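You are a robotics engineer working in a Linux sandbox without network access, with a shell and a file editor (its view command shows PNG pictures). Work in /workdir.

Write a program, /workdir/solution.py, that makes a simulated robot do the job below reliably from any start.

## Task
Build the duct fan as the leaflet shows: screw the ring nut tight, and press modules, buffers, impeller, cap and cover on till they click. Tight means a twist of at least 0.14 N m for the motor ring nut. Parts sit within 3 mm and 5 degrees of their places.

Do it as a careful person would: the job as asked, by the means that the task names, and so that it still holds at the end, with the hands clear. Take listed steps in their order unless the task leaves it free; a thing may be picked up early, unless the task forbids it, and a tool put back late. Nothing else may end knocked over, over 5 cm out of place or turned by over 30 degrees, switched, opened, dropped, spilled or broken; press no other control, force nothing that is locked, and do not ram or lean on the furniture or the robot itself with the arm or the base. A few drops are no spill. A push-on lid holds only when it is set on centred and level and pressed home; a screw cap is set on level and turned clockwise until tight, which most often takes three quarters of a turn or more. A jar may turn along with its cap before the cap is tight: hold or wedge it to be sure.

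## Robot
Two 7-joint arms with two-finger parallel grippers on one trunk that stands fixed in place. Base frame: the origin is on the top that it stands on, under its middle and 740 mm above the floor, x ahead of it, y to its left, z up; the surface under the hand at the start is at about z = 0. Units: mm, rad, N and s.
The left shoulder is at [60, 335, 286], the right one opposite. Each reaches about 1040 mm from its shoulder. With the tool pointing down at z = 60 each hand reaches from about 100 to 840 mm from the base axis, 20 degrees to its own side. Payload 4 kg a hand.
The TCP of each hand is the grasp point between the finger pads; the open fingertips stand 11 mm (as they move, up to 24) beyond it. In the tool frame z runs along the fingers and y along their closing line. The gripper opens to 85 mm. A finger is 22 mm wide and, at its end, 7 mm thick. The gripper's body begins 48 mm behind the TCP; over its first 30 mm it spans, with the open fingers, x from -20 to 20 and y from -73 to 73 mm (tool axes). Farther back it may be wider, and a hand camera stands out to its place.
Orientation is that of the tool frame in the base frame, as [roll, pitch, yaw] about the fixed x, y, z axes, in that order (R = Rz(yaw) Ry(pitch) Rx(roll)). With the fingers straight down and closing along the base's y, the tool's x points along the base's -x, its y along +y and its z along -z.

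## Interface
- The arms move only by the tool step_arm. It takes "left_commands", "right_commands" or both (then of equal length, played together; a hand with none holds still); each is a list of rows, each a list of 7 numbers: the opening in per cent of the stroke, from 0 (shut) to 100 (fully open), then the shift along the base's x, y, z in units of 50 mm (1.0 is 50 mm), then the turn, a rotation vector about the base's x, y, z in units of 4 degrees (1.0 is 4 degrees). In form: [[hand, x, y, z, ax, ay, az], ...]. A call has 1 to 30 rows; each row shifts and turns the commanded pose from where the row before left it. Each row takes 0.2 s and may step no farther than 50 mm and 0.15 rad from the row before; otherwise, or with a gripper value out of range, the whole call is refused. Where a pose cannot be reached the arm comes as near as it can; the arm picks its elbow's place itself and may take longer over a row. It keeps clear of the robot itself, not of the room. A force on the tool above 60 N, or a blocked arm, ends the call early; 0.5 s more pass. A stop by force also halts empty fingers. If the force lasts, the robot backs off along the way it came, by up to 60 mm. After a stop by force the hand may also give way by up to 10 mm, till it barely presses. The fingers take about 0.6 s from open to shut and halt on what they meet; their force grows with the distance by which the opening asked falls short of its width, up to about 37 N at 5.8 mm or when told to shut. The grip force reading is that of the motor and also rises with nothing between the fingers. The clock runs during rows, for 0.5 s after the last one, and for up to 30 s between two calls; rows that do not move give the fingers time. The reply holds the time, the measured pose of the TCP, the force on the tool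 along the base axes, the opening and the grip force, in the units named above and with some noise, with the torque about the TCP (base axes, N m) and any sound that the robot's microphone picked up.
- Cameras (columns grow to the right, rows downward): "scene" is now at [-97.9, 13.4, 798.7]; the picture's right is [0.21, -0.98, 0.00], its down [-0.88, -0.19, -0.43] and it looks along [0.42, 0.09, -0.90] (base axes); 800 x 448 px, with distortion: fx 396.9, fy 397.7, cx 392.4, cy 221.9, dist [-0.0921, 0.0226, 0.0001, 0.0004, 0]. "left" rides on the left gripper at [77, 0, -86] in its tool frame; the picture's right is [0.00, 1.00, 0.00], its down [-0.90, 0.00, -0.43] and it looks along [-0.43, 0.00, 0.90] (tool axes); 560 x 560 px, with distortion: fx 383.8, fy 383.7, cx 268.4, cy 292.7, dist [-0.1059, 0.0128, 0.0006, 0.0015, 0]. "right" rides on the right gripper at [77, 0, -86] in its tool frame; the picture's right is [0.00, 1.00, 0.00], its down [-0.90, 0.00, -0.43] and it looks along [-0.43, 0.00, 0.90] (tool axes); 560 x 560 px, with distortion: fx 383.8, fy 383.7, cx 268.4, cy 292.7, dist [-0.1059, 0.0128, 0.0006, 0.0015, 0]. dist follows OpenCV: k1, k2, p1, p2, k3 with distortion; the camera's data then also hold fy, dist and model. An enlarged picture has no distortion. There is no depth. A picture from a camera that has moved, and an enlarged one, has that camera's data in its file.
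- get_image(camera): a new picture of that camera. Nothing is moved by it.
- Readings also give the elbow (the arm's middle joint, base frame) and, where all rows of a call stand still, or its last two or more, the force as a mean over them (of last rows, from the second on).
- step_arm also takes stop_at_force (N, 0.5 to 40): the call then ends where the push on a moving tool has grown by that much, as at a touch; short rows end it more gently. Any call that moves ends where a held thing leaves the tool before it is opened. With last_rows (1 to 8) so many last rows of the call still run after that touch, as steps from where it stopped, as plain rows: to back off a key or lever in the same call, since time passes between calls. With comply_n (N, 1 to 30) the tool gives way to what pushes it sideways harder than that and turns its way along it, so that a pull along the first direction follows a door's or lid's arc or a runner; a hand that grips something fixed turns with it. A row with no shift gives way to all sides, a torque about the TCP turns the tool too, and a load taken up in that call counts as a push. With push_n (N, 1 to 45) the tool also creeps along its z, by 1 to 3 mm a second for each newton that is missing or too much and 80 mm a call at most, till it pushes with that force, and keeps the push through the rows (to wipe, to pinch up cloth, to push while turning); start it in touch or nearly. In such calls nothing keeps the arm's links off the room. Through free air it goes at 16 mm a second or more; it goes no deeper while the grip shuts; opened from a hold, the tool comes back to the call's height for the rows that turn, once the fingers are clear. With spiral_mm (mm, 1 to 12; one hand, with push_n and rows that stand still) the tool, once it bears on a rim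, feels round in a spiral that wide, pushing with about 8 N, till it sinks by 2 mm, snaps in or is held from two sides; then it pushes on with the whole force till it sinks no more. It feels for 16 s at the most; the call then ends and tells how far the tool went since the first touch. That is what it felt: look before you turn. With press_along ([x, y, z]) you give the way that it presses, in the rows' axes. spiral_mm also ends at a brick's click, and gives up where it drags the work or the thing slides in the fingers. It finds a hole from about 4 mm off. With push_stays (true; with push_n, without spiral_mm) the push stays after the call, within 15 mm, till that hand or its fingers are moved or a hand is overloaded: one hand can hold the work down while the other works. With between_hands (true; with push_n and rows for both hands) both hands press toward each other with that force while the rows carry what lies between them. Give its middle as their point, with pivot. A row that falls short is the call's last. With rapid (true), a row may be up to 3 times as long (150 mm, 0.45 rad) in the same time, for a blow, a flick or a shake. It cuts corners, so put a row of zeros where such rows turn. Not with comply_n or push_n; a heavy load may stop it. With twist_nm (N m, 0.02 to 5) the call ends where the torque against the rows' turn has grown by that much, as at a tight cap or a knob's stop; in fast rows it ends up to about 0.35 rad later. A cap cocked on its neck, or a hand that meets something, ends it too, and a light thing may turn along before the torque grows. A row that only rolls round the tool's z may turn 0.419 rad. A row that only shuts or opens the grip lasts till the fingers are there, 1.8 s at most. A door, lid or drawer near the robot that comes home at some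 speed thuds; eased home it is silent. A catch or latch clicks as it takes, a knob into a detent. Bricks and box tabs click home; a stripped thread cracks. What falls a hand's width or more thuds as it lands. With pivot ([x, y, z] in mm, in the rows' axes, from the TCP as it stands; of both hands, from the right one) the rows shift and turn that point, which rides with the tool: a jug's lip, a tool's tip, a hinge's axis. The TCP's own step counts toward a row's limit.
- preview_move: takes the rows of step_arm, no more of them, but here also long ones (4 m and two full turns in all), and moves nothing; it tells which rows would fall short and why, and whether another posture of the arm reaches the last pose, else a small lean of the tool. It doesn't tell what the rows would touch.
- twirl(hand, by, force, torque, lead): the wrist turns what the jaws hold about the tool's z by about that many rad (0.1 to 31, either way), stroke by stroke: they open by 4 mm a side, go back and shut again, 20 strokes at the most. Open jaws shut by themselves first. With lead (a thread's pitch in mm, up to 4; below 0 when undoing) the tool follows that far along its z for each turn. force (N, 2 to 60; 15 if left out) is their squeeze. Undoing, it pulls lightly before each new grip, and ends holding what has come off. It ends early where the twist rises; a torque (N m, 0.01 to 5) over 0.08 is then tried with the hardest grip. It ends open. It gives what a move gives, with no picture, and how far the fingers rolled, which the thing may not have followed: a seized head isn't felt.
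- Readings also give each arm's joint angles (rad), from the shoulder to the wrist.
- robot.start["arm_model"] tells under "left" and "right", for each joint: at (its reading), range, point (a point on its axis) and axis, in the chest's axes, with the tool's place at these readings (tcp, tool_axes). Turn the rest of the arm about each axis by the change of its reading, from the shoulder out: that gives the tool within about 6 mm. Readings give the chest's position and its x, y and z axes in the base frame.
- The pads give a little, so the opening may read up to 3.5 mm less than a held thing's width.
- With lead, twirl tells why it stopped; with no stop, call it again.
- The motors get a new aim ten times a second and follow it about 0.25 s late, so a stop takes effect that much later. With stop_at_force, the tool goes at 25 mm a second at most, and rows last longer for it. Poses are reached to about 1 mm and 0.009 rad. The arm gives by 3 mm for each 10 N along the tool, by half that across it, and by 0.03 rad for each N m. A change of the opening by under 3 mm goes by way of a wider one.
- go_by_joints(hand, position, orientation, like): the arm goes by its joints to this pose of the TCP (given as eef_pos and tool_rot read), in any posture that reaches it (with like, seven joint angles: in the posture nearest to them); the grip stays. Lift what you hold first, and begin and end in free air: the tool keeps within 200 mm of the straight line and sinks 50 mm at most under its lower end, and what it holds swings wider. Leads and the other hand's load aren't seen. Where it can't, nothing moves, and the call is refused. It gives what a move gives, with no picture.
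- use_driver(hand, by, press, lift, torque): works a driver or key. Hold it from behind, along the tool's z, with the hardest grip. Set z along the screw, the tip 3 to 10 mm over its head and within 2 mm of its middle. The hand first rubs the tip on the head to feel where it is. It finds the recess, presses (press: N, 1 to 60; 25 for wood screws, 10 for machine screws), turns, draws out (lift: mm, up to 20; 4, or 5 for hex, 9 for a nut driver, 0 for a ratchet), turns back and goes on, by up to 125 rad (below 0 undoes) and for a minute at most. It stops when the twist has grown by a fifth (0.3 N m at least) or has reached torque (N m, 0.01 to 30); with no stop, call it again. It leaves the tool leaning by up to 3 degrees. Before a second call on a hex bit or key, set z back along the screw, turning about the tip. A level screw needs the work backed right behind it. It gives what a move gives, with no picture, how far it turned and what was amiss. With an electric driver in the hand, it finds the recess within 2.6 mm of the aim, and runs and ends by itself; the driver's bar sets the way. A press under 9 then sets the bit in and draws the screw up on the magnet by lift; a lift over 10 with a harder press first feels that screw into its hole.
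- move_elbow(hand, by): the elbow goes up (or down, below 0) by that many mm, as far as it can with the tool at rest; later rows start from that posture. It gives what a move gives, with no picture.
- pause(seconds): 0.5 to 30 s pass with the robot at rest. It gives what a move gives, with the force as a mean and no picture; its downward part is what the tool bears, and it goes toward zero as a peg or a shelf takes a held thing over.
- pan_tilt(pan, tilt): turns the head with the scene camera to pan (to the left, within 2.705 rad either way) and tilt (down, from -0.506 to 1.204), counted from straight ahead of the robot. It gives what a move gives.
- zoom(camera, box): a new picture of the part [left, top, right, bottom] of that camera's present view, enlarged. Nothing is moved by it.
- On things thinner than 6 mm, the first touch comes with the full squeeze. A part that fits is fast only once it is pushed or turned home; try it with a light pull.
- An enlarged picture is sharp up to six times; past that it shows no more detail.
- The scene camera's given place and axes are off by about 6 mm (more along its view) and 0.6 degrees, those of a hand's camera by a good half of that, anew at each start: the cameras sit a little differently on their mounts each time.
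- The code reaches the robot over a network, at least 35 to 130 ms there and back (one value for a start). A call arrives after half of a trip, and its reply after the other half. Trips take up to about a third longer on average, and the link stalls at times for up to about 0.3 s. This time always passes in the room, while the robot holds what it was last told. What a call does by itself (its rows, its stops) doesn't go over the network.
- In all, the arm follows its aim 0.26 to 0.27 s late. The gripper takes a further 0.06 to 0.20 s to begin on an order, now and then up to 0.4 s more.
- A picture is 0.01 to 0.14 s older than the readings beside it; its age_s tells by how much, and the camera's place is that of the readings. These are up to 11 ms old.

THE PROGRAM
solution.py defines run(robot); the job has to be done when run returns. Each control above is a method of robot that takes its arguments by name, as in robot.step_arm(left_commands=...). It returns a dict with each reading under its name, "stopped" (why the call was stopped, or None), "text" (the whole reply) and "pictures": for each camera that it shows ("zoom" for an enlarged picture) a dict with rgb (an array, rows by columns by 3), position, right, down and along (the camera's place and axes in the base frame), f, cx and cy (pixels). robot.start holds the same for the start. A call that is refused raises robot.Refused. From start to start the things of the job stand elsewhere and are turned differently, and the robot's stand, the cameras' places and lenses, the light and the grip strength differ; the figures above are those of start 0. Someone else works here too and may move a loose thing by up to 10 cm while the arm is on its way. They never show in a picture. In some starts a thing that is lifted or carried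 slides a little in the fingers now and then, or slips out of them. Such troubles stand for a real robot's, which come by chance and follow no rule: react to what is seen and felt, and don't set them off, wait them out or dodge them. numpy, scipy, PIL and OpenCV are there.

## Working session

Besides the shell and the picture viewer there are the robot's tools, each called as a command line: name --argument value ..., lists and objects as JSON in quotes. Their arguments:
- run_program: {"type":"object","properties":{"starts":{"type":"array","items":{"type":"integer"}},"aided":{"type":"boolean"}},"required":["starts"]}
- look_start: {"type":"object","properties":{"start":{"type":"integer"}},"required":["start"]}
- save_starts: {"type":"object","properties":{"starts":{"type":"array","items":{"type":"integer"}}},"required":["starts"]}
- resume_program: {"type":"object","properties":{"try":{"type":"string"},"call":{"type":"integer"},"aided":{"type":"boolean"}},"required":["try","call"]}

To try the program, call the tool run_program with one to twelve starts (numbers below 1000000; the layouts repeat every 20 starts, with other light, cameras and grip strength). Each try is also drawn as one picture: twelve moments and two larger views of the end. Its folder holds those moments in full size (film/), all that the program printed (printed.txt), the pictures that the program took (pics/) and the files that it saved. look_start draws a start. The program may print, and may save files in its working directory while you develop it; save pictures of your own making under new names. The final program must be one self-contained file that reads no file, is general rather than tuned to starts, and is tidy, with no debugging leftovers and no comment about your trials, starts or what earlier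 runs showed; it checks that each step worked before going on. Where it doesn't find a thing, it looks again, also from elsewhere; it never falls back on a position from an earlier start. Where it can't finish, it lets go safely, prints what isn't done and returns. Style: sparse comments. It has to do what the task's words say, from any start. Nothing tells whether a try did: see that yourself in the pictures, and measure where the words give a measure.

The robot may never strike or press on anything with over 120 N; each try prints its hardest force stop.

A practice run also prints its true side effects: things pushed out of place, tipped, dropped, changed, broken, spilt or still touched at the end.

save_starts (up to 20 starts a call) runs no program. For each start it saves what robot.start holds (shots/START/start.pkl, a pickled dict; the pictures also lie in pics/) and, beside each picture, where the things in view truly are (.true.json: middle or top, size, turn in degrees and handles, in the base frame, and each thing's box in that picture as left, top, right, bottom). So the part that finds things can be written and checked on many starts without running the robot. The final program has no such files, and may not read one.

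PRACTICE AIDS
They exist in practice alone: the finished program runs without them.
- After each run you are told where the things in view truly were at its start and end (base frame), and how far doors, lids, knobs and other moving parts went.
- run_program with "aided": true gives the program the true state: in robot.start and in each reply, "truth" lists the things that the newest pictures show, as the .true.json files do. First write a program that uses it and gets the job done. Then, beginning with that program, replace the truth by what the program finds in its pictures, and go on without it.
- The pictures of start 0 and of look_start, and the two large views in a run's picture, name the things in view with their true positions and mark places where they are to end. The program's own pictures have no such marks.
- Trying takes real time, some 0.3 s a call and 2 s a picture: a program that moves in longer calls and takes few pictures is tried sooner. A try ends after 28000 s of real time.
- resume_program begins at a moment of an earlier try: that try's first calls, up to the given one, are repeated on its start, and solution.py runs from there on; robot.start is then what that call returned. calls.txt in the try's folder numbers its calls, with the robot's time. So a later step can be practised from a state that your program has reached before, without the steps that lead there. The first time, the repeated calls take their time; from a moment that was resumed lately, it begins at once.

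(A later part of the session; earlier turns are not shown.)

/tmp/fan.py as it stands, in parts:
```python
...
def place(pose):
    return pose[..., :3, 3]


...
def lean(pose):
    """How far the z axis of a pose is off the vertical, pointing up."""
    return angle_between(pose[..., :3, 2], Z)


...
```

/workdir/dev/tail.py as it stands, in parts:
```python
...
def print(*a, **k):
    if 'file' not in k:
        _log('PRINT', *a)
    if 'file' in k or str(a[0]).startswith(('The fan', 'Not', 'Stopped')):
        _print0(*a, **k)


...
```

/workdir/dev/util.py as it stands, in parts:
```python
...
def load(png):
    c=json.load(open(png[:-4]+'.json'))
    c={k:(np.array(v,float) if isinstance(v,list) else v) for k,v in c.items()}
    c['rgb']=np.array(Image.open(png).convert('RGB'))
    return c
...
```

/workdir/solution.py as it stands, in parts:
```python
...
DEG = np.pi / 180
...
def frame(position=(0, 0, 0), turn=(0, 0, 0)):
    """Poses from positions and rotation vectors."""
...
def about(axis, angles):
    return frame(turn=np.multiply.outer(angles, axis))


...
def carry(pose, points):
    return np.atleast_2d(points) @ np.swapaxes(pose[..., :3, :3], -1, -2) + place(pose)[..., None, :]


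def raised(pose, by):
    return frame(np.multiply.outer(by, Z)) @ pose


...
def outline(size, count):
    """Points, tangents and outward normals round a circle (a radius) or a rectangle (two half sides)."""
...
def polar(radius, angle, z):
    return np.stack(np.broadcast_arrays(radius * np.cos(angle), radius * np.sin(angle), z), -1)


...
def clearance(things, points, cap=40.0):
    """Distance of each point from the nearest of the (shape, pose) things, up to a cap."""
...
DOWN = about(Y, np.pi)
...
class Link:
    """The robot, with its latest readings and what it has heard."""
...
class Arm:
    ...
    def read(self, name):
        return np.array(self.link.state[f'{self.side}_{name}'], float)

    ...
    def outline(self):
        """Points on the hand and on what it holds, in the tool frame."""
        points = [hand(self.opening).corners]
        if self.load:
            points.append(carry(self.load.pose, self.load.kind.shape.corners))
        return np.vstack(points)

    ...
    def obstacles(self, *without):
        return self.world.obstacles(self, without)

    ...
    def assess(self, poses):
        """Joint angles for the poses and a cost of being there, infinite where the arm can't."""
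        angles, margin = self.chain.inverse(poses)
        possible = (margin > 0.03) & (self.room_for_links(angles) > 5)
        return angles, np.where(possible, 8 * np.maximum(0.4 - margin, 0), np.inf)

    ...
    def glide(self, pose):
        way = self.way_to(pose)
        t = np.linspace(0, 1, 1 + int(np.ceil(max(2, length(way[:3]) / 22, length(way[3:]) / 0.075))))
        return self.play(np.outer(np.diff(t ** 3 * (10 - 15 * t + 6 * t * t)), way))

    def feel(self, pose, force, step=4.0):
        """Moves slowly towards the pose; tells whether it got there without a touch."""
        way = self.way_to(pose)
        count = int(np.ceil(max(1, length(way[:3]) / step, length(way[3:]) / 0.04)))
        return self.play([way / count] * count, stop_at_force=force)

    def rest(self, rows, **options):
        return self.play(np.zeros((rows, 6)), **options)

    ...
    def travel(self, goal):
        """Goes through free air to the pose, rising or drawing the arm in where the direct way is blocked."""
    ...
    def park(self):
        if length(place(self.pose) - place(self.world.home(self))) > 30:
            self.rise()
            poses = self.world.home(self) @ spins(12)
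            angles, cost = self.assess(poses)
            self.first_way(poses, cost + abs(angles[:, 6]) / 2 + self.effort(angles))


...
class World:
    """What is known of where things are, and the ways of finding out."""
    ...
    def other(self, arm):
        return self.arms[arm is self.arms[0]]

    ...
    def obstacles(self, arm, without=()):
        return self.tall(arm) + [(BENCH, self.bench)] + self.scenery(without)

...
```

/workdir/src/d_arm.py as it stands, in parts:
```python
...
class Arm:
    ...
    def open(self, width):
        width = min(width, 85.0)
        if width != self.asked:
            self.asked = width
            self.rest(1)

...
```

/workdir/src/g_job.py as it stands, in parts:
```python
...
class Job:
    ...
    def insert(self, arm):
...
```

```bash
cd /workdir; cat dev/show.sh dev/ev.sh dev/lib.py; ls runs | tail -15; dev/show.sh runs/020_start3 170 205 260
```

```text
#!/bin/bash
# show.sh rundir from to : compact call log
awk -v a=$2 -v b=$3 '{n=substr($0,2,4)+0} n>=a&&n<=b' $1/log.txt | grep -v -E '\] +zoom |MEASURE_|\] AIM|\] INSERT|CHECK_FIT|\] INSPECT' | sed -e 's/^\[ *//' -e 's/cpu= *[0-9]*\]//' -e "s/'rows': //" -e "s/[{}']//g" -e 's/step_arm //' -e 's/r \[-*0\. *-*0\. *-*0\. *\]//' -e 's/true tilt/tt/' -e 's/[a-z]* joints allow[^]]*]//' -e 's/stopped in row \([0-9]*\) ([a-z]* hand): the force on the tool changed by as much as was asked[^|]*/touch@\1 /' -e 's/  */ /g' -e 's/hand: [a-z]*, position: //' | cut -c1-${4:-260}
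#!/bin/bash
# ev.sh rundir from to width: events only
dev/show.sh $1 ${2:-0} ${3:-9999} 400 | grep -E 'PRINT|TAKE|PUT_ASIDE|SURVEY|REFUSED|= inspected|= load|= check|heard|PRESS|housing False|Error|spiral' | sed -e 's/ d[0-9][0-9][0-9]_[a-z_]*/&@/' -e 's/_[a-z_]*@//' -e 's/t= *[0-9.]* //' -e 's/ ev -*[0-9]*//' -e 's/push_n: 10, spiral_mm: 3, 6 open 0 d \[0. 0. 0.\]/SPIRAL/' -e 's/(\(left\|right\) hand): it sank and bears again, or is held from two sides//' -e 's/the [a-z]* tool went since the first touch://' -e 's/ Tz [-0-9.]* open [0-9.]* q7 [-0-9.]*//' | cut -c1-${4:-190}
import sys,glob,pickle,time,json,os
import numpy as np, cv2
from PIL import Image
np.set_printoptions(precision=2,suppress=True,linewidth=170)
src=''.join(open(f).read() for f in sorted(glob.glob('/workdir/src/[a-z]_*.py')))
open('/tmp/fan.py','w').write(src) if not os.path.exists('/tmp/fan.py') or open('/tmp/fan.py').read()!=src else 0
sys.path.insert(0,'/tmp')
import fan
from fan import *
def rgb(p): return cv2.imdecode(p['rgb'],1)
def unpack(p,corr=np.eye(4),width=85.):
    v=View(rgb(p),p['nominal']@corr,p['f'],p['centre'])
    if p.get('tool') is not None: v.screens=[(fingers(width),p['tool'])]
    return v
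def sheet(ims,cols,size=280,out='/workdir/pics/m1.png',labels=None):
    h=int(round(size*ims[0].shape[0]/ims[0].shape[1]))
    ims=[cv2.resize(i if i.ndim==3 else np.dstack([i]*3),(size,h),interpolation=cv2.INTER_AREA) for i in ims]
    for i,l in zip(ims,labels or []): cv2.putText(i,str(l),(2,12),0,0.42,(255,255,0),1,cv2.LINE_AA)
    while len(ims)%cols: ims.append(ims[0]*0)
    Image.fromarray(np.vstack([np.hstack(ims[i:i+cols]) for i in range(0,len(ims),cols)])).save(out)
def data(n): return pickle.load(open(sorted(glob.glob(f'/workdir/runs/*_start{n}/data.pkl'))[-1],'rb'))
KINDS={k.name:k for k in ORDER}

def draw(v):
    im=v.rgb.copy()
    for p,w in zip(*getattr(v,'dbg',([],[]))[:2]): cv2.circle(im,(int(p[0]*16),int(p[1]*16)),32,(255-int(255*w),int(255*w),0),-1,cv2.LINE_AA,4)
    return im
def housing_of(d): return frame((*[t for t in d['truth'] if t['name']=='fan housing'][0]['centre'][:2],0))
def kept(run): return pickle.load(open(glob.glob(f'/workdir/runs/{run}*/kept.pkl')[0],'rb'))
def kview(k):
    v=View(cv2.imdecode(k['rgb'],1),k['pose'],k['f'],k['centre'])
    v.screens=[(Shape(*[Solid(*s) for s in ss]),p) for ss,p in k['screens']]
    return v
def kind_of(name): return next(k for k in ORDER if name.endswith(k.name.replace(' ','_')))
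def over(v,shape,pose):
    fit(shape,pose,[v],[0.7],np.full(6,1e-5)); return draw(v)
017_start38
017_start39
018_start10
018_start12
018_start16
018_start9
019_start16
020_start0
020_start1
020_start15
020_start2
020_start3
020_start5
020_start7
020_start8
170 t= 317.0 = inspected True right terminal block sup 0.66 ev 125 d020_inspect_terminal_block mid [ 347.03 -236.11 18.82] lean 20.5 err [ 0.03 -0.11 1.82] tt 20
170 t= 317.0 best_grasp 0.5 s
170 t= 317.0 TAKE terminal block right cost 6.1 width 18 opening 34 tool lean 21 held lean 0 [ 0. -0. 34.05]
171 t= 328.2 go_by_joints right [ 347. -244. 145.] -> pos [ 347. -244. 145.1] F [-0.1 -1.2 0.5] Tz -0.04 open 33.7 q7 1.244 hardest press of base, trunk or arm so far: 66 N | stops so far: 1
172 t= 332.6 right stop_at_force: 5, 19 open 34 d [ 0. 0. -73.19] -> pos [ 346.5 -244.9 70.9] F [-0.1 0.3 -0.9] Tz 0.01 open 33.7 q7 1.52 hardest press of base, trunk or arm so far: 66 N | stops so far: 1
174 t= 333.7 right 2 open 34 d [ 1.43 -0.04 -0. ] r [ 0.01 0.01 -0.05] -> pos [ 347.8 -244.9 71.1] F [-0.4 0.3 0.2] Tz -0.03 open 33.7 q7 1.518 hardest press of base, trunk or arm so far: 66 N | stops so far: 1
175 t= 335.2 right stop_at_force: 4, 9 open 34 d [ 0. 0. -32.1] r [ 0. 0. -0.] -> pos [ 352. -243.7 65.5] F [-0.5 0.2 -0.4] Tz 0.0 open 33.7 q7 1.546 STOP 5 (right hand): the arm was blocked (upper arm on something outside) the right upper arm leant on somethi
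175 t= 335.2 take TROUBLE the fingers met something on their way down
175 t= 335.2 PRINT terminal block: the fingers met something on their way down
176 t= 336.6 right 4 open 34 d [ 0. 0. 79.51] -> pos [ 351.8 -244.6 144.8] F [-0.5 0.1 -0.2] Tz -0.01 open 33.7 q7 1.257 the right upper arm leant on something, up to 14 N | hardest press of base, trunk or arm so far: 66 N | stops so far: 2
177 t= 339.1 go_by_joints right [ 394. -285. 124.] -> pos [ 394.5 -285. 124. ] F [-0.3 -0.5 -0.6] Tz 0.01 open 33.7 q7 1.182 hardest press of base, trunk or arm so far: 66 N | stops so far: 2
179 t= 341.5 go_by_joints right [ 347. -228. 137.] -> pos [ 346.6 -228. 136.9] F [ 0.1 -0.4 -0.3] Tz 0.01 open 33.7 q7 0.829 hardest press of base, trunk or arm so far: 66 N | stops so far: 2
180 t= 341.5 = inspected True right terminal block sup 0.57 ev 99 d021_inspect_terminal_block mid [ 347.9 -236.85 16.25] lean 17.9 err [ 0.9 -0.85 -0.75] tt 20
180 t= 341.5 best_grasp 0.5 s
180 t= 341.5 TAKE terminal block right cost 8.4 width 18 opening 34 tool lean 18 held lean 0 [ 0. -0. 34.05]
181 t= 348.2 go_by_joints right [ 347. -244. 144.] -> pos [ 347.1 -243.8 144.3] F [0. 0.1 0.6] Tz -0.01 open 33.7 q7 1.175 hardest press of base, trunk or arm so far: 66 N | stops so far: 2
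182 t= 352.8 right stop_at_force: 5, 20 open 34 d [ 0. 0. -76.42] -> pos [ 347.9 -243.7 67. ] F [-0.1 -0.3 0.5] Tz -0.01 open 33.7 q7 1.442 hardest press of base, trunk or arm so far: 66 N | stops so far: 2
184 t= 354.0 right 2 open 34 d [-0.44 0.17 -0. ] r [0. 0. 0.03] -> pos [ 348.2 -243.7 67.4] F [ 0.6 0.3 -0.1] Tz -0.01 open 33.7 q7 1.442 hardest press of base, trunk or arm so far: 66 N | stops so far: 2
185 t= 356.8 right stop_at_force: 4, 8 open 34 d [ 0. 0. -30.26] -> pos [ 348.8 -231.2 49.8] F [ 0.2 0.3 -0.2] Tz 0.01 open 33.7 q7 1.485 STOP 8 (right hand): the arm was blocked (upper arm on something outside) the right upper arm leant on something, up to 70
185 t= 356.8 take TROUBLE the fingers met something on their way down
185 t= 356.8 PRINT terminal block: the fingers met something on their way down
186 t= 358.4 right 5 open 34 d [ 0. 0. 94.44] r [ 0. -0. 0.] -> pos [ 347.8 -231.1 145.1] F [ 0.6 -0.1 0.4] Tz 0.01 open 33.7 q7 1.136 hardest press of base, trunk or arm so far: 70 N | stops so far: 3
187 t= 360.4 go_by_joints right [ 321. -264. 135.] -> pos [ 320.4 -264.7 134.9] F [0.6 0.9 0.2] Tz 0.03 open 33.7 q7 1.283 hardest press of base, trunk or arm so far: 70 N | stops so far: 3
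189 t= 365.0 go_by_joints right [ 365. -292. 127.] -> pos [ 364.8 -292.4 127. ] F [1. 0.2 0.5] Tz 0.03 open 33.7 q7 0.072 hardest press of base, trunk or arm so far: 70 N | stops so far: 3
190 t= 365.0 = inspected True right terminal block sup 0.65 ev 131 d022_inspect_terminal_block mid [ 347.65 -236.76 16.42] lean 19.6 err [-0.35 -0.76 -0.58] tt 19
190 t= 365.0 best_grasp 0.4 s
190 t= 365.0 TAKE terminal block right cost 8.1 width 18 opening 34 tool lean 20 held lean 0 [ 0. 0. 34.05]
191 t= 373.7 go_by_joints right [ 348. -244. 145.] -> pos [ 348. -244.4 144.8] F [ 0. -0.4 0.5] Tz 0.0 open 33.7 q7 -1.845 hardest press of base, trunk or arm so far: 70 N | stops so far: 3
192 t= 378.1 right stop_at_force: 5, 19 open 34 d [ 0. 0. -75.82] r [ 0. -0. 0.] -> pos [ 347. -244. 68.7] F [-0.8 0.4 -0.2] Tz -0.02 open 33.7 q7 -1.593 hardest press of base, trunk or arm so far: 70 N | stops so far: 3
194 t= 379.2 right 2 open 34 d [-0.24 1.21 0. ] r [-0. 0. 0.02] -> pos [ 347.1 -242.6 69.1] F [ 0.6 -0.6 0.1] Tz 0.01 open 33.7 q7 -1.597 hardest press of base, trunk or arm so far: 70 N | stops so far: 3
195 t= 381.4 right stop_at_force: 4, 8 open 34 d [ 0. 0. -31.47] r [ 0. -0. 0.] -> pos [ 348.3 -241.7 46.7] F [0.2 0.3 0.7] Tz -0.01 open 33.7 q7 -1.496 STOP 8 (right hand): the arm was blocked (upper arm on something outside) the right upper arm leant on some
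195 t= 381.4 take TROUBLE the fingers met something on their way down
195 t= 381.4 PRINT terminal block: the fingers met something on their way down
196 t= 383.0 right 5 open 34 d [ 0. 0. 98.14] r [ 0. 0. -0.] -> pos [ 346.6 -241.5 143.7] F [ 0.4 -0.6 -0.6] Tz -0.02 open 33.7 q7 -1.847 the right upper arm leant on something, up to 16 N | hardest press of base, trunk or arm so far: 70 N | stops so far: 4
197 t= 384.9 go_by_joints right [ 337. -198. 135.] -> pos [ 337.6 -197.8 134.5] F [ 0.3 1. -0.4] Tz 0.0 open 33.7 q7 -1.957 hardest press of base, trunk or arm so far: 70 N | stops so far: 4
199 t= 389.8 go_by_joints right [ 389. -196. 127.] -> pos [ 389.4 -196.1 127.1] F [-0.6 -0.9 0.2] Tz -0.02 open 33.7 q7 -0.688 hardest press of base, trunk or arm so far: 70 N | stops so far: 4
200 t= 389.8 = inspected True right terminal block sup 0.71 ev 146 d023_inspect_terminal_block mid [ 346.87 -236.12 16.17] lean 20.2 err [-1.13 -0.12 -0.83] tt 19
200 t= 389.8 best_grasp 0.4 s
200 t= 389.8 TAKE terminal block right cost 9.6 width 18 opening 34 tool lean 33 held lean 45 [10.61 0. 29.66]
201 t= 397.0 go_by_joints right [ 356. -233. 146.] -> pos [ 356.2 -233.2 145.5] F [ 0.5 -0.1 -0.5] Tz 0.02 open 33.7 q7 0.503 hardest press of base, trunk or arm so far: 70 N | stops so far: 4
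202 t= 401.4 right stop_at_force: 5, 19 open 34 d [ 0. 0. -75.91] -> pos [ 355.4 -232.9 69. ] F [-0.7 0.2 -0.8] Tz 0.0 open 33.7 q7 0.49 hardest press of base, trunk or arm so far: 70 N | stops so far: 4
204 t= 402.6 right 2 open 34 d [ 0.03 -1.4 0. ] r [-0.01 -0. -0.07] -> pos [ 355.9 -234.2 69.3] F [-0.4 0.4 -0.8] Tz 0.0 open 33.7 q7 0.492 hardest press of base, trunk or arm so far: 70 N | stops so far: 4
205 t= 404.9 right stop_at_force: 4, 9 open 34 d [ 0. 0. -34.14] -> pos [ 357. -233.1 35.3] F [ 0.2 -0.2 0.6] Tz 0.01 open 33.7 q7 0.485 hardest press of base, trunk or arm so far: 70 N | stops so far: 4
```

View /workdir/runs/020_start3/film.png

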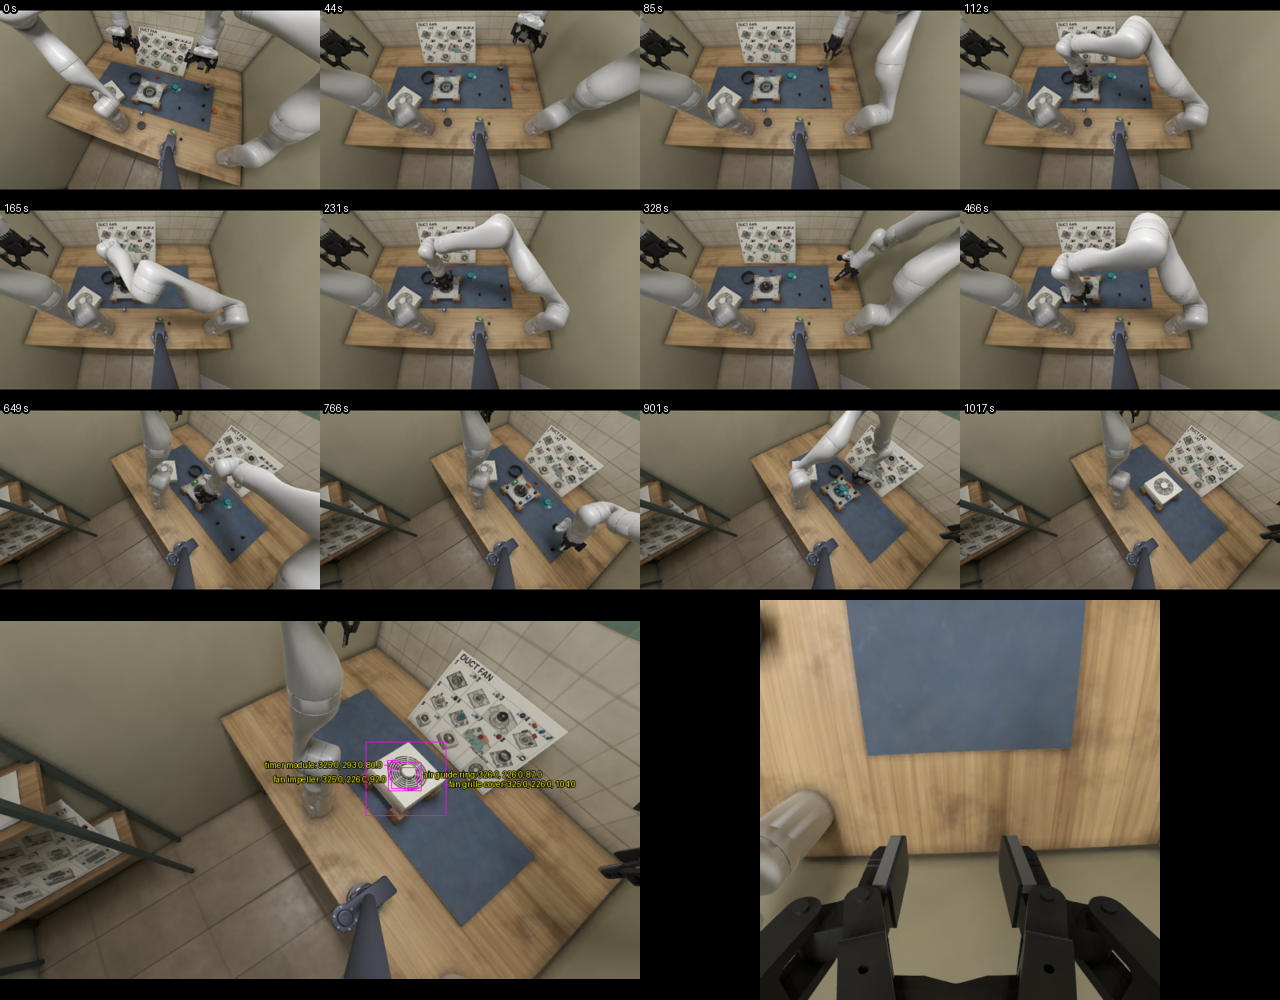

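```bash
cd /workdir; ls runs/020_start3 | grep -v '^d[0-9]' ; sed -n 168,180p runs/020_start3/calls.txt | cut -c1-300; cat runs/020_start3/printed.txt | cut -c1-400 | head -40; grep -h -o -E "the (left|right) [a-z ]* leant on something, up to [0-9]* N" runs/0[12]*/log.txt | sort | uniq -c | sort -rn | head -30; for d in runs/01[5-9]* runs/020*; do n=$(grep -c "leant" $d/log.txt 2>/dev/null); [ "$n" != 0 ] && echo $d $n; done
```

```text
calls.txt
film
film.png
kept.pkl
log.txt
pics
printed.txt
solution.py
168 313.0 s zoom
169 317.0 s go_by_joints
170 317.1 s zoom
171 328.2 s go_by_joints
172 332.6 s step_arm
173 332.6 s zoom
174 333.7 s step_arm
175 335.2 s step_arm
176 336.6 s step_arm
177 339.1 s go_by_joints
178 339.2 s zoom
179 341.5 s go_by_joints
180 341.6 s zoom
The fan is built.
calls 521 pics 91 cpu 118
      1 the right upper arm leant on something, up to 70 N
      1 the right upper arm leant on something, up to 67 N
      1 the right upper arm leant on something, up to 65 N
      1 the right upper arm leant on something, up to 64 N
      1 the right upper arm leant on something, up to 16 N
      1 the right upper arm leant on something, up to 14 N
runs/015_start16
runs/016_start21
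runs/016_start23
runs/016_start28
runs/016_start35
runs/017_start20
runs/017_start22
runs/017_start24
runs/017_start25
runs/017_start26
runs/017_start27
runs/017_start29
runs/017_start31
runs/017_start34
runs/017_start36
runs/017_start38
runs/017_start39
runs/020_start3 6
```

```bash
cd /workdir; grep -n "leant\|blocked" runs/020_start8/log.txt | cut -c1-420 | head -20; grep -n "leant\|blocked" runs/020_start3/log.txt | cut -c1-500 | head -8; python3 - <<'E'
import pickle
s=pickle.load(open('/workdir/shots/3/start.pkl','rb'))
print(s['arm_model'])
print(s['text'][:3000])
E
```

```text
245:[ 165 t= 309.4 cpu=   44]     step_arm right {'stop_at_force': 4, 'rows': '8 open 34 d [  0.     0.   -31.73] r [-0.  0.  0.]'} -> pos [ 349.6 -231.6   45.8] F [0.3 0.2 0.1] Tz -0.03 open 33.7 q7 -1.59 STOP  8 (right hand): the arm was blocked (upper arm on something outside) the right upper arm leant on something, up to 67 N | hardest press of base, trunk or arm so far: 66 N | stops so far: 1
261:[ 175 t= 335.2 cpu=   47]     step_arm right {'stop_at_force': 4, 'rows': '9 open 34 d [  0.    0.  -32.1] r [ 0.  0. -0.]'} -> pos [ 352.  -243.7   65.5] F [-0.5  0.2 -0.4] Tz 0.0 open 33.7 q7 1.546 STOP  5 (right hand): the arm was blocked (upper arm on something outside) the right upper arm leant on something, up to 64 N | hardest press of base, trunk or arm so far: 66 N | stops so far: 2
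264:[ 176 t= 336.6 cpu=   47]     step_arm right {'rows': '4 open 34 d [ 0.    0.   79.51] r [-0.  0. -0.]'} -> pos [ 351.8 -244.6  144.8] F [-0.5  0.1 -0.2] Tz -0.01 open 33.7 q7 1.257  the right upper arm leant on something, up to 14 N | hardest press of base, trunk or arm so far: 66 N | stops so far: 2
277:[ 185 t= 356.8 cpu=   51]     step_arm right {'stop_at_force': 4, 'rows': '8 open 34 d [  0.     0.   -30.26] r [-0.  0. -0.]'} -> pos [ 348.8 -231.2   49.8] F [ 0.2  0.3 -0.2] Tz 0.01 open 33.7 q7 1.485 STOP  8 (right hand): the arm was blocked (upper arm on something outside) the right upper arm leant on something, up to 70 N | hardest press of base, trunk or arm so far: 70 N | stops so far: 3
293:[ 195 t= 381.4 cpu=   53]     step_arm right {'stop_at_force': 4, 'rows': '8 open 34 d [  0.     0.   -31.47] r [ 0. -0.  0.]'} -> pos [ 348.3 -241.7   46.7] F [0.2 0.3 0.7] Tz -0.01 open 33.7 q7 -1.496 STOP  8 (right hand): the arm was blocked (upper arm on something outside) the right upper arm leant on something, up to 65 N | hardest press of base, trunk or arm so far: 70 N | stops so far: 4
296:[ 196 t= 383.0 cpu=   53]     step_arm right {'rows': '5 open 34 d [ 0.    0.   98.14] r [ 0.  0. -0.]'} -> pos [ 346.6 -241.5  143.7] F [ 0.4 -0.6 -0.6] Tz -0.02 open 33.7 q7 -1.847  the right upper arm leant on something, up to 16 N | hardest press of base, trunk or arm so far: 70 N | stops so far: 4
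{'left': {'at': [1.87134, -0.56077, 1.38457, 1.73695, 0.55135, 1.52681, 2.59478], 'range': [[-3.05433, 3.05433], [-2.19911, 2.19911], [-3.05433, 3.05433], [0.03491, 2.53073], [-3.05433, 3.05433], [-2.04204, 2.04204], [-3.05433, 3.05433]], 'point': [[60.0, 330.0, -128.3], [65.1, 328.4, 0.0], [104.3, 433.4, 178.2], [134.8, 535.6, 359.7], [310.0, 422.7, 354.0], [400.4, 367.7, 349.5], [400.5, 367.5, 182.0]], 'axis': [[0.0, 0.0, -1.0], [0.9552, -0.296, 0.0], [0.1574, 0.5081, 0.8468], [0.4232, 0.74, -0.5227], [0.8539, -0.5187, -0.043], [0.5192, 0.8547, 0.0008], [0.0012, 0.0002, -1.0]], 'slides': [False, False, False, False, False, False, False], 'tcp': [400.7, 367.6, 40.0], 'tool_axes': [[-1.0, -0.0008, -0.0012], [-0.0008, 1.0, 0.0002], [0.0012, 0.0002, -1.0]]}, 'right': {'at': [0.71035, 0.30631, -0.07226, 1.41249, 0.02199, 1.42349, 2.35916], 'range': [[-3.05433, 3.05433], [-2.19911, 2.19911], [-3.05433, 3.05433], [0.03491, 2.53073], [-3.05433, 3.05433], [-2.04204, 2.04204], [-3.05433, 3.05433]], 'point': [[60.0, -330.0, -128.3], [63.5, -334.1, 0.0], [115.8, -297.5, 200.6], [159.4, -251.6, 401.3], [301.1, -101.7, 370.9], [375.3, -27.7, 355.4], [375.2, -27.6, 187.9]], 'axis': [[0.0, 0.0, 1.0], [-0.6521, 0.7582, 0.0], [-0.2287, -0.1967, -0.9534], [-0.7026, 0.7113, 0.0218], [-0.7015, -0.6974, 0.1467], [-0.705, 0.7092, 0.0], [-0.0001, 0.0, 1.0]], 'slides': [False, False, False, False, False, False, False], 'tcp': [375.2, -27.6, 45.9], 'tool_axes': [[-1.0, 0.0, -0.0001], [0.0, 1.0, 0.0], [0.0001, 0.0, -1.0]]}}
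time_s: 0.0
left_eef_pos: [400.9, 367.7, 325.8]
left_tool_rot: [3.141, 0.002, -3.141]
left_force: [-0.4, -0.3, -0.1]
left_ft_torque: [0.02, 0.0, -0.02]
left_opening: 85.1
left_grip_force: 0.0
left_joint angles: [1.871, -0.56, 1.384, 1.737, 0.552, 1.527, 2.595]
left_elbow: [134.7, 537.1, 646.7]
right_eef_pos: [375.3, -27.6, 331.7]
right_tool_rot: [3.141, 0.0, -3.141]
right_force: [0.9, 0.5, 0.5]
right_ft_torque: [-0.01, 0.01, 0.0]
right_opening: 85.3
right_grip_force: 0.1
right_joint angles: [0.71, 0.307, -0.072, 1.412, 0.023, 1.424, 2.36]
right_elbow: [159.9, -251.4, 686.7]
chest position: [-0.1, 0.0, 285.8]
chest axes: [[1.0, 0.0, 0.0], [0.0, 1.0, 0.0], [0.0, 0.0, 1.0]]
head pan, tilt: [0.307, 1.075]
```

```bash
cd /workdir; for s in 0 4 6 9 10 11 12 13 16 17; do python3 - <<E
import json,glob
t=json.load(open(glob.glob('/workdir/shots/$s/pics/*scene.true.json')[0] if glob.glob('/workdir/shots/$s/pics/*scene.true.json') else glob.glob('/workdir/shots/$s/*scene*.true.json')[0]))
t=t if isinstance(t,list) else t.get('things',t)
print($s,[x.get('centre') for x in t if x['name']=='fan housing'])
E
done
cat > dev/exp_elbow.py <<'E'


def run(robot):
    import pickle
    link = Link(robot); world = World(link)
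    t = [x for x in robot.start['truth'] if x['name'] == 'fan housing'][0]['centre']
    world.bench = world.housing = frame((t[0], t[1], 0))
    for a in world.arms: a.housing = world.housing
    rng = np.random.default_rng(int(abs(t[0] + 7 * t[1])))
    data = []
    for arm in world.arms:
        world.other(arm).park()
        n = 0
        while n < 14:
            far, bearing = rng.uniform(230, 620), rng.uniform(-1.2, 0.5) * np.sign(arm.chain.shoulder[1])
            p = arm.chain.shoulder * [1, 1, 0] + polar(far, bearing, 140.)
            ln = rng.choice([0, 0, 20, 35, 60]) * DEG
            pose = frame(p, polar(ln, rng.uniform(0, 6.28), 0.)) @ about(Z, rng.uniform(0, 6.28)) @ DOWN
            pose = raised(pose, 105 - carry(pose, arm.outline())[:, 2].min())
            ps = raised(pose, np.array([0, 40, 80.]))
            q, c = arm.assess(ps)
            if np.isinf(c).any() or clearance(arm.obstacles(), carry(ps, arm.outline())).min() < 20: continue
            try:
                arm.travel(ps[2])
            except Blocked: continue
            n += 1
            rec = [('go', arm.side, arm.pose, arm.read('joint angles'), arm.read('elbow'), q[2])]
            def note(tag, k): rec.append((tag, arm.side, arm.pose, arm.read('joint angles'), arm.read('elbow'), q[k]))
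            arm.rest(5); note('rest', 2)
            arm.feel(ps[1], 5); note('feel', 1)
            arm.glide(ps[0]); note('glide', 0)
            arm.rest(10); note('rest', 0)
            arm.glide(ps[2]); note('up', 2)
            data.append(rec)
            pickle.dump(data, open('elbow.pkl', 'wb'))
E
cat src/[a-z]_*.py dev/exp_elbow.py > solution.py
```

```text
0 [[325.0, 125.0, 44.0]]
4 [[325.0, 75.0, 44.0]]
6 [[325.0, 25.0, 44.0]]
9 [[325.0, 25.0, 44.0]]
10 [[325.0, 25.0, 44.0]]
11 [[325.0, 25.0, 44.0]]
12 [[325.0, 25.0, 44.0]]
13 [[325.0, 25.0, 44.0]]
16 [[325.0, 25.0, 44.0]]
17 [[325.0, 25.0, 44.0]]
```

run_program --starts '[6,4]' --aided true

```text
start 6: the program ran to its end; ended at 420 s after 179 calls; force stops 0; side effects: none; picture: runs/021_start6/film.png
truly, at the start (base frame, mm): fan motor middle [363.0, -413.0, 49.0], turned -29.0 degrees; air guide ring middle [475.0, 195.0, 28.0], turned -90.0 degrees; motor ring nut middle [167.0, -111.0, 7.0], turned 2.0 degrees; timer module middle [451.0, -421.0, 21.0], turned 69.0 degrees; humidity module middle [325.0, -183.0, 21.0], turned 83.0 degrees; terminal block middle [490.0, -7.0, 21.0], turned 0.0 degrees; rubber buffer middle [237.0, -437.0, 8.0], turned 180.0 degrees; rubber buffer middle [181.0, -321.0, 8.0], turned 157.0 degrees; rubber buffer middle [300.0, -254.0, 17.0], turned 63.0 degrees; rubber buffer middle [445.0, -233.0, 17.0], turned 156.0 degrees; fan impeller middle [514.0, -319.0, 21.0], turned 117.0 degrees; shaft cap middle [503.0, 281.0, 17.0], turned 48.0 degrees; fan grille cover middle [248.0, 355.0, 45.0], turned -168.0 degrees; duct fan leaflet middle [682.0, 42.0, 133.0], turned -90.0 degrees; fan housing middle [325.0, 25.0, 44.0], turned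 -90.0 degrees; duct fan work board middle [375.0, 25.0, 34.0], turned -90.0 degrees
truly, at the end (base frame, mm): air guide ring middle [475.0, 195.0, 28.0], turned -90.0 degrees; motor ring nut middle [167.0, -111.0, 7.0], turned 2.0 degrees; humidity module middle [325.0, -183.0, 21.0], turned 83.0 degrees; terminal block middle [490.0, -7.0, 21.0], turned 0.0 degrees; rubber buffer middle [237.0, -437.0, 8.0], turned 180.0 degrees; rubber buffer middle [181.0, -321.0, 8.0], turned 157.0 degrees; rubber buffer middle [300.0, -254.0, 17.0], turned 63.0 degrees; rubber buffer middle [445.0, -233.0, 17.0], turned 156.0 degrees; fan impeller middle [514.0, -319.0, 21.0], turned 117.0 degrees; shaft cap middle [503.0, 281.0, 17.0], turned 48.0 degrees; fan grille cover middle [248.0, 355.0, 45.0], turned -168.0 degrees; fan housing middle [325.0, 25.0, 44.0], turned -90.0 degrees; duct fan work board middle [375.0, 25.0, 34.0], turned -90.0 degrees; duct fan leaflet middle [682.0, 42.0, 133.0], turned -90.0 degrees

start 4: the program ran to its end; ended at 492 s after 180 calls; force stops 0; side effects: none; picture: runs/021_start4/film.png
truly, at the start (base frame, mm): fan motor middle [244.0, -267.0, 49.0], turned -28.0 degrees; air guide ring middle [374.0, 260.0, 28.0], turned 1.0 degrees; motor ring nut middle [395.0, -275.0, 16.0], turned -106.0 degrees; timer module middle [118.0, -5.0, 12.0], turned 69.0 degrees; humidity module middle [123.0, -120.0, 12.0], turned -121.0 degrees; terminal block middle [452.0, 105.0, 21.0], turned -67.0 degrees; rubber buffer middle [495.0, -260.0, 17.0], turned -94.0 degrees; rubber buffer middle [340.0, -198.0, 17.0], turned 62.0 degrees; rubber buffer middle [527.0, -316.0, 17.0], turned -23.0 degrees; rubber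 buffer middle [491.0, -370.0, 17.0], turned 130.0 degrees; fan impeller middle [406.0, -92.0, 21.0], turned 55.0 degrees; shaft cap middle [521.0, -30.0, 17.0], turned 130.0 degrees; fan grille cover middle [308.0, 473.0, 45.0], turned -134.0 degrees; fan housing middle [325.0, 75.0, 44.0], turned -90.0 degrees; duct fan work board middle [375.0, 75.0, 34.0], turned -90.0 degrees; duct fan leaflet middle [674.0, 68.0, 133.0], turned -91.0 degrees
truly, at the end (base frame, mm): fan motor middle [244.0, -267.0, 49.0], turned -28.0 degrees; air guide ring middle [374.0, 260.0, 28.0], turned 1.0 degrees; motor ring nut middle [395.0, -275.0, 16.0], turned -106.0 degrees; timer module middle [118.0, -5.0, 12.0], turned 69.0 degrees; humidity module middle [123.0, -120.0, 12.0], turned -121.0 degrees; terminal block middle [452.0, 105.0, 21.0], turned -67.0 degrees; rubber buffer middle [495.0, -260.0, 17.0], turned -94.0 degrees; rubber buffer middle [340.0, -198.0, 17.0], turned 62.0 degrees; rubber buffer middle [527.0, -316.0, 17.0], turned -23.0 degrees; rubber buffer middle [491.0, -370.0, 17.0], turned 130.0 degrees; fan impeller middle [406.0, -92.0, 21.0], turned 55.0 degrees; shaft cap middle [521.0, -30.0, 17.0], turned 130.0 degrees; fan grille cover middle [308.0, 473.0, 45.0], turned -134.0 degrees; fan housing middle [325.0, 75.0, 44.0], turned -90.0 degrees; duct fan work board middle [375.0, 75.0, 34.0], turned -90.0 degrees
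```

```bash
cd /workdir; export OMP_NUM_THREADS=1; cat > dev/an_elbow.py <<'E'
import pickle,numpy as np,sys
sys.path.insert(0,'/workdir/dev')
from lib import *
for run in '021_start6','021_start4':
    for rec in pickle.load(open(f'/workdir/runs/{run}/elbow.pkl','rb')):
        _,side,pose,q,el,qq=rec[0]
        print(side[0],np.round(place(pose)),f'lean{lean(pose@DOWN)/DEG:3.0f}','q',np.round(q,2),'| q3:',' '.join(f'{r[3][2]:5.2f}' for r in rec[1:]),'| q5',f'{rec[3][3][4]:.2f} q6 {rec[3][3][5]:.2f}')
E
python3 dev/an_elbow.py
```

```text
l [500. 447. 196.] lean  0 q [-0.26  0.46  0.01  1.64 -0.01  1.05  0.48] | q3:  0.01  0.01  0.01  0.01  0.01 | q5 -0.01 q6 0.82
l [496.  -7. 216.] lean 35 q [ 0.96  0.51  0.    1.68  0.77  0.86 -1.04] | q3:  0.00  0.04  0.08  0.08  0.01 | q5 0.88 q6 0.68
l [357. 193. 196.] lean  0 q [ 0.42  0.19 -0.    2.05 -0.    0.9  -0.6 ] | q3: -0.00 -0.00 -0.00 -0.00 -0.01 | q5 0.00 q6 0.62
l [311. 210. 208.] lean 20 q [ 0.04  0.01 -0.01  2.28 -0.47  0.85  1.08] | q3: -0.01 -0.02 -0.05 -0.05 -0.01 | q5 -0.70 q6 0.54
l [330.  17. 196.] lean  0 q [ 0.86  0.36  0.02  1.79 -0.01  0.98 -0.81] | q3:  0.01  0.01  0.01  0.01  0.01 | q5 -0.01 q6 0.74
l [376. 212. 196.] lean  0 q [ 0.35  0.21 -0.01  2.02  0.    0.91 -2.42] | q3: -0.01 -0.00  0.00  0.00  0.01 | q5 -0.00 q6 0.63
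l [296. 248. 236.] lean 60 q [ 1.39  0.35 -0.05  2.4   0.85  1.3  -0.69] | q3: -0.05 -0.02 -0.02 -0.02 -0.04 | q5 0.95 q6 1.09
l [442. 497. 223.] lean 35 q [-0.03  0.56  0.04  1.57  0.48  1.4  -1.12] | q3:  0.04  0.04  0.05  0.05  0.03 | q5 0.50 q6 1.22
l [364.  -7. 196.] lean  0 q [ 0.84  0.45 -0.    1.65  0.    1.04 -0.8 ] | q3: -0.00 -0.00 -0.00 -0.00 -0.01 | q5 0.01 q6 0.82
l [315. 346. 213.] lean 20 q [ 0.34  0.1   0.04  2.17  0.35  1.06 -0.78] | q3:  0.04  0.04  0.06  0.06  0.04 | q5 0.44 q6 0.77
l [320.  66. 206.] lean 20 q [ 1.05  0.21 -0.02  2.05  0.46  0.85  1.08] | q3: -0.02 -0.01  0.02  0.02 -0.05 | q5 0.60 q6 0.60
l [429. 228. 213.] lean 20 q [ 0.5   0.32 -0.06  1.87  0.42  1.05  2.33] | q3: -0.06 -0.05 -0.01 -0.01 -0.05 | q5 0.48 q6 0.82
l [449.  29. 196.] lean  0 q [ 0.66  0.53  0.    1.52  0.    1.1  -0.14] | q3:  0.01  0.00  0.00  0.00 -0.00 | q5 0.00 q6 0.88
l [345. 224. 196.] lean  0 q [ 0.37  0.14  0.02  2.11 -0.    0.89 -2.76] | q3:  0.02  0.02  0.03  0.03  0.04 | q5 -0.02 q6 0.59
r [ 426. -432.  238.] lean 60 q [ 0.05  0.9   0.01  1.19  0.44  2.01 -0.65] | q3:  0.01  0.02  0.02  0.02  0.03 | q5 0.40 q6 1.87
r [ 310. -470.  213.] lean 20 q [-0.26  0.25 -0.    1.98  0.26  1.19 -0.56] | q3: -0.00  0.00  0.01  0.01  0.01 | q5 0.30 q6 0.93
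r [ 593. -512.  196.] lean  0 q [-0.35  0.7  -0.04  1.22  0.02  1.24  1.11] | q3: -0.04 -0.04 -0.01 -0.01 -0.01 | q5 0.00 q6 1.03
r [324. -16. 212.] lean 20 q [ 1.1   0.31 -0.04  1.89  0.45  0.95 -0.13] | q3: -0.04 -0.03 -0.01 -0.01 -0.06 | q5 0.55 q6 0.72
r [ 337. -142.  196.] lean  0 q [0.6  0.2  0.01 2.02 0.   0.91 0.28] | q3:  0.01  0.01  0.00  0.00 -0.01 | q5 -0.00 q6 0.63
r [ 375. -441.  209.] lean 20 q [-0.    0.18  0.02  2.09  0.44  0.92  0.66] | q3:  0.02  0.03  0.06  0.06  0.01 | q5 0.56 q6 0.66
r [ 416. -301.  214.] lean 35 q [ 0.46  0.49 -0.01  1.73  0.46  1.38  0.14] | q3: -0.01 -0.01 -0.00 -0.00 -0.02 | q5 0.50 q6 1.17
r [ 475. -333.  218.] lean 35 q [-0.45  0.37 -0.    1.92 -0.72  1.04  1.36] | q3: -0.01 -0.02 -0.05 -0.05 -0.02 | q5 -0.82 q6 0.85
r [ 229. -135.  196.] lean  0 q [ 0.69  0.04 -0.17  2.22  0.    0.88 -0.55] | q3: -0.17 -0.17 -0.16 -0.16 -0.18 | q5 0.07 q6 0.55
r [243.  58. 196.] lean  0 q [ 1.13  0.4   0.    1.74 -0.    1.01 -2.38] | q3:  0.01  0.01  0.01  0.01  0.02 | q5 -0.01 q6 0.78
r [ 543. -241.  228.] lean 60 q [-0.35  0.44 -0.    2.26 -1.7   0.93 -0.11] | q3: -0.00  0.01  0.02  0.02  0.00 | q5 -1.89 q6 1.00
r [ 430. -341.  196.] lean  0 q [-0.04  0.28 -0.01  1.92  0.01  0.94 -1.22] | q3: -0.01 -0.00  0.00  0.00  0.01 | q5 0.00 q6 0.68
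r [ 474. -343.  212.] lean 20 q [-0.24  0.41  0.05  1.73 -0.38  1.15 -2.69] | q3:  0.05  0.05  0.04  0.04  0.05 | q5 -0.44 q6 0.93
r [456. 116. 195.] lean  0 q [ 0.85  0.77  0.02  1.06 -0.01  1.31 -2.7 ] | q3:  0.02  0.02  0.03  0.03  0.01 | q5 -0.02 q6 1.11
l [516. 575. 196.] lean  0 q [-0.48  0.59  0.03  1.41 -0.02  1.15  2.23] | q3:  0.03  0.02  0.01  0.01  0.00 | q5 -0.01 q6 0.94
l [373. 417. 212.] lean 20 q [-0.53  0.28  0.03  1.93 -0.33  1.15  0.72] | q3:  0.03  0.02  0.01  0.01  0.03 | q5 -0.38 q6 0.91
l [432.  37. 214.] lean 35 q [ 0.94  0.28 -0.01  2.08  0.96  0.56  2.  ] | q3: -0.01  0.06  0.14  0.14 -0.09 | q5 1.39 q6 0.39
l [334. 397. 223.] lean 35 q [-0.41  0.48  0.01  1.72 -0.16  1.54  1.45] | q3:  0.01  0.01  0.01  0.01 -0.00 | q5 -0.16 q6 1.33
l [287. -21. 230.] lean 60 q [ 1.52  0.74 -0.04  1.57  0.79  1.63  0.92] | q3: -0.04 -0.04 -0.02 -0.02 -0.03 | q5 0.79 q6 1.50
l [495. 475. 196.] lean  0 q [-0.32  0.46  0.01  1.64 -0.    1.05 -1.5 ] | q3:  0.01  0.01  0.02  0.02  0.00 | q5 -0.01 q6 0.82
l [391.  90. 201.] lean 20 q [ 0.85  0.32 -0.05  1.91  0.46  0.91  1.28] | q3: -0.05 -0.03 -0.01 -0.01 -0.04 | q5 0.57 q6 0.68
l [332.  76. 196.] lean  0 q [ 0.74  0.28 -0.01  1.92  0.    0.94 -0.68] | q3: -0.01 -0.01 -0.01 -0.01 -0.01 | q5 0.00 q6 0.68
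l [461. -99. 202.] lean 20 q [ 0.99  0.86  0.02  0.92  0.3   1.52 -2.3 ] | q3:  0.02  0.03  0.04  0.03  0.04 | q5 0.29 q6 1.35
l [307. 411. 196.] lean  0 q [-0.12  0.04  0.22  2.22 -0.01  0.88 -2.54] | q3:  0.21  0.22  0.21  0.21  0.24 | q5 -0.10 q6 0.54
l [642. 547. 236.] lean 60 q [-0.74  0.61  0.01  1.83 -1.58  0.86  0.12] | q3:  0.01  0.00 -0.00 -0.00  0.01 | q5 -1.76 q6 0.87
l [416. 117. 196.] lean  0 q [ 0.52  0.37 -0.02  1.78  0.01  0.99  1.1 ] | q3: -0.02 -0.02 -0.03 -0.03 -0.04 | q5 0.02 q6 0.75
l [294. 111. 196.] lean  0 q [ 0.72  0.18 -0.03  2.06  0.01  0.9   0.45] | q3: -0.03 -0.04  0.00  0.00 -0.01 | q5 0.01 q6 0.61
l [563. 420. 201.] lean 35 q [-0.37  0.97 -0.02  0.83 -0.31  1.87 -0.61] | q3: -0.02 -0.01 -0.01 -0.01 -0.01 | q5 -0.30 q6 1.70
r [ 563. -426.  201.] lean 20 q [-0.34  0.43  0.01  1.74 -0.37  0.78  1.23] | q3:  0.01 -0.02 -0.06 -0.06 -0.01 | q5 -0.43 q6 0.56
r [ 495. -457.  213.] lean 20 q [-0.28  0.67  0.05  1.25 -0.06  1.56 -1.97] | q3:  0.05  0.03  0.04  0.04  0.03 | q5 -0.06 q6 1.36
r [ 651. -398.  204.] lean 20 q [-0.03  0.56 -0.02  1.49  0.27  0.81 -0.42] | q3: -0.02  0.00  0.03  0.03 -0.01 | q5 0.30 q6 0.60
r [282.  75. 196.] lean  0 q [ 1.05  0.47 -0.02  1.62  0.02  1.05  2.48] | q3: -0.02 -0.03 -0.02 -0.02 -0.05 | q5 0.02 q6 0.83
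r [347. -90. 213.] lean 20 q [ 0.72  0.5   0.03  1.56  0.    1.42 -1.59] | q3:  0.03  0.03  0.01  0.01  0.02 | q5 0.01 q6 1.21
r [ 234. -148.  196.] lean  0 q [ 0.7   0.03 -0.11  2.24  0.    0.88  0.28] | q3: -0.11 -0.11 -0.03 -0.03 -0.04 | q5 0.01 q6 0.53
r [336. -83. 196.] lean  0 q [ 0.7   0.28 -0.04  1.92  0.02  0.94  1.06] | q3: -0.04 -0.04 -0.05 -0.04 -0.07 | q5 0.03 q6 0.69
r [ 306. -195.  196.] lean  0 q [ 0.53  0.09  0.04  2.17 -0.    0.88  0.27] | q3:  0.04  0.04  0.03  0.03  0.02 | q5 -0.02 q6 0.56
r [289.   9. 218.] lean 35 q [ 0.99  0.77  0.03  1.17 -0.01  1.8  -2.39] | q3:  0.03  0.04  0.04  0.04  0.05 | q5 -0.02 q6 1.62
r [ 576. -273.  196.] lean  0 q [ 0.09  0.59 -0.02  1.4   0.02  1.15  2.59] | q3: -0.02 -0.03 -0.04 -0.04 -0.06 | q5 0.03 q6 0.94
r [290. 238. 199.] lean 20 q [ 1.01  0.78  0.01  1.09 -0.38  1.26 -1.51] | q3:  0.01  0.01 -0.00 -0.00  0.01 | q5 -0.40 q6 1.08
r [ 449. -379.  196.] lean  0 q [-0.15  0.33 -0.03  1.85  0.01  0.96  2.34] | q3: -0.03 -0.03 -0.04 -0.04 -0.06 | q5 0.02 q6 0.71
r [ 549. -418.  210.] lean 35 q [-0.11  0.25  0.04  2.14  0.35  0.16 -0.08] | q3:  0.04  0.17  0.26  0.26 -0.00 | q5 0.36 q6 -0.15
r [ 279. -151.  218.] lean 35 q [ 0.33  0.43 -0.05  1.81 -0.28  1.44  1.99] | q3: -0.04 -0.05 -0.06 -0.06 -0.05 | q5 -0.28 q6 1.22
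```

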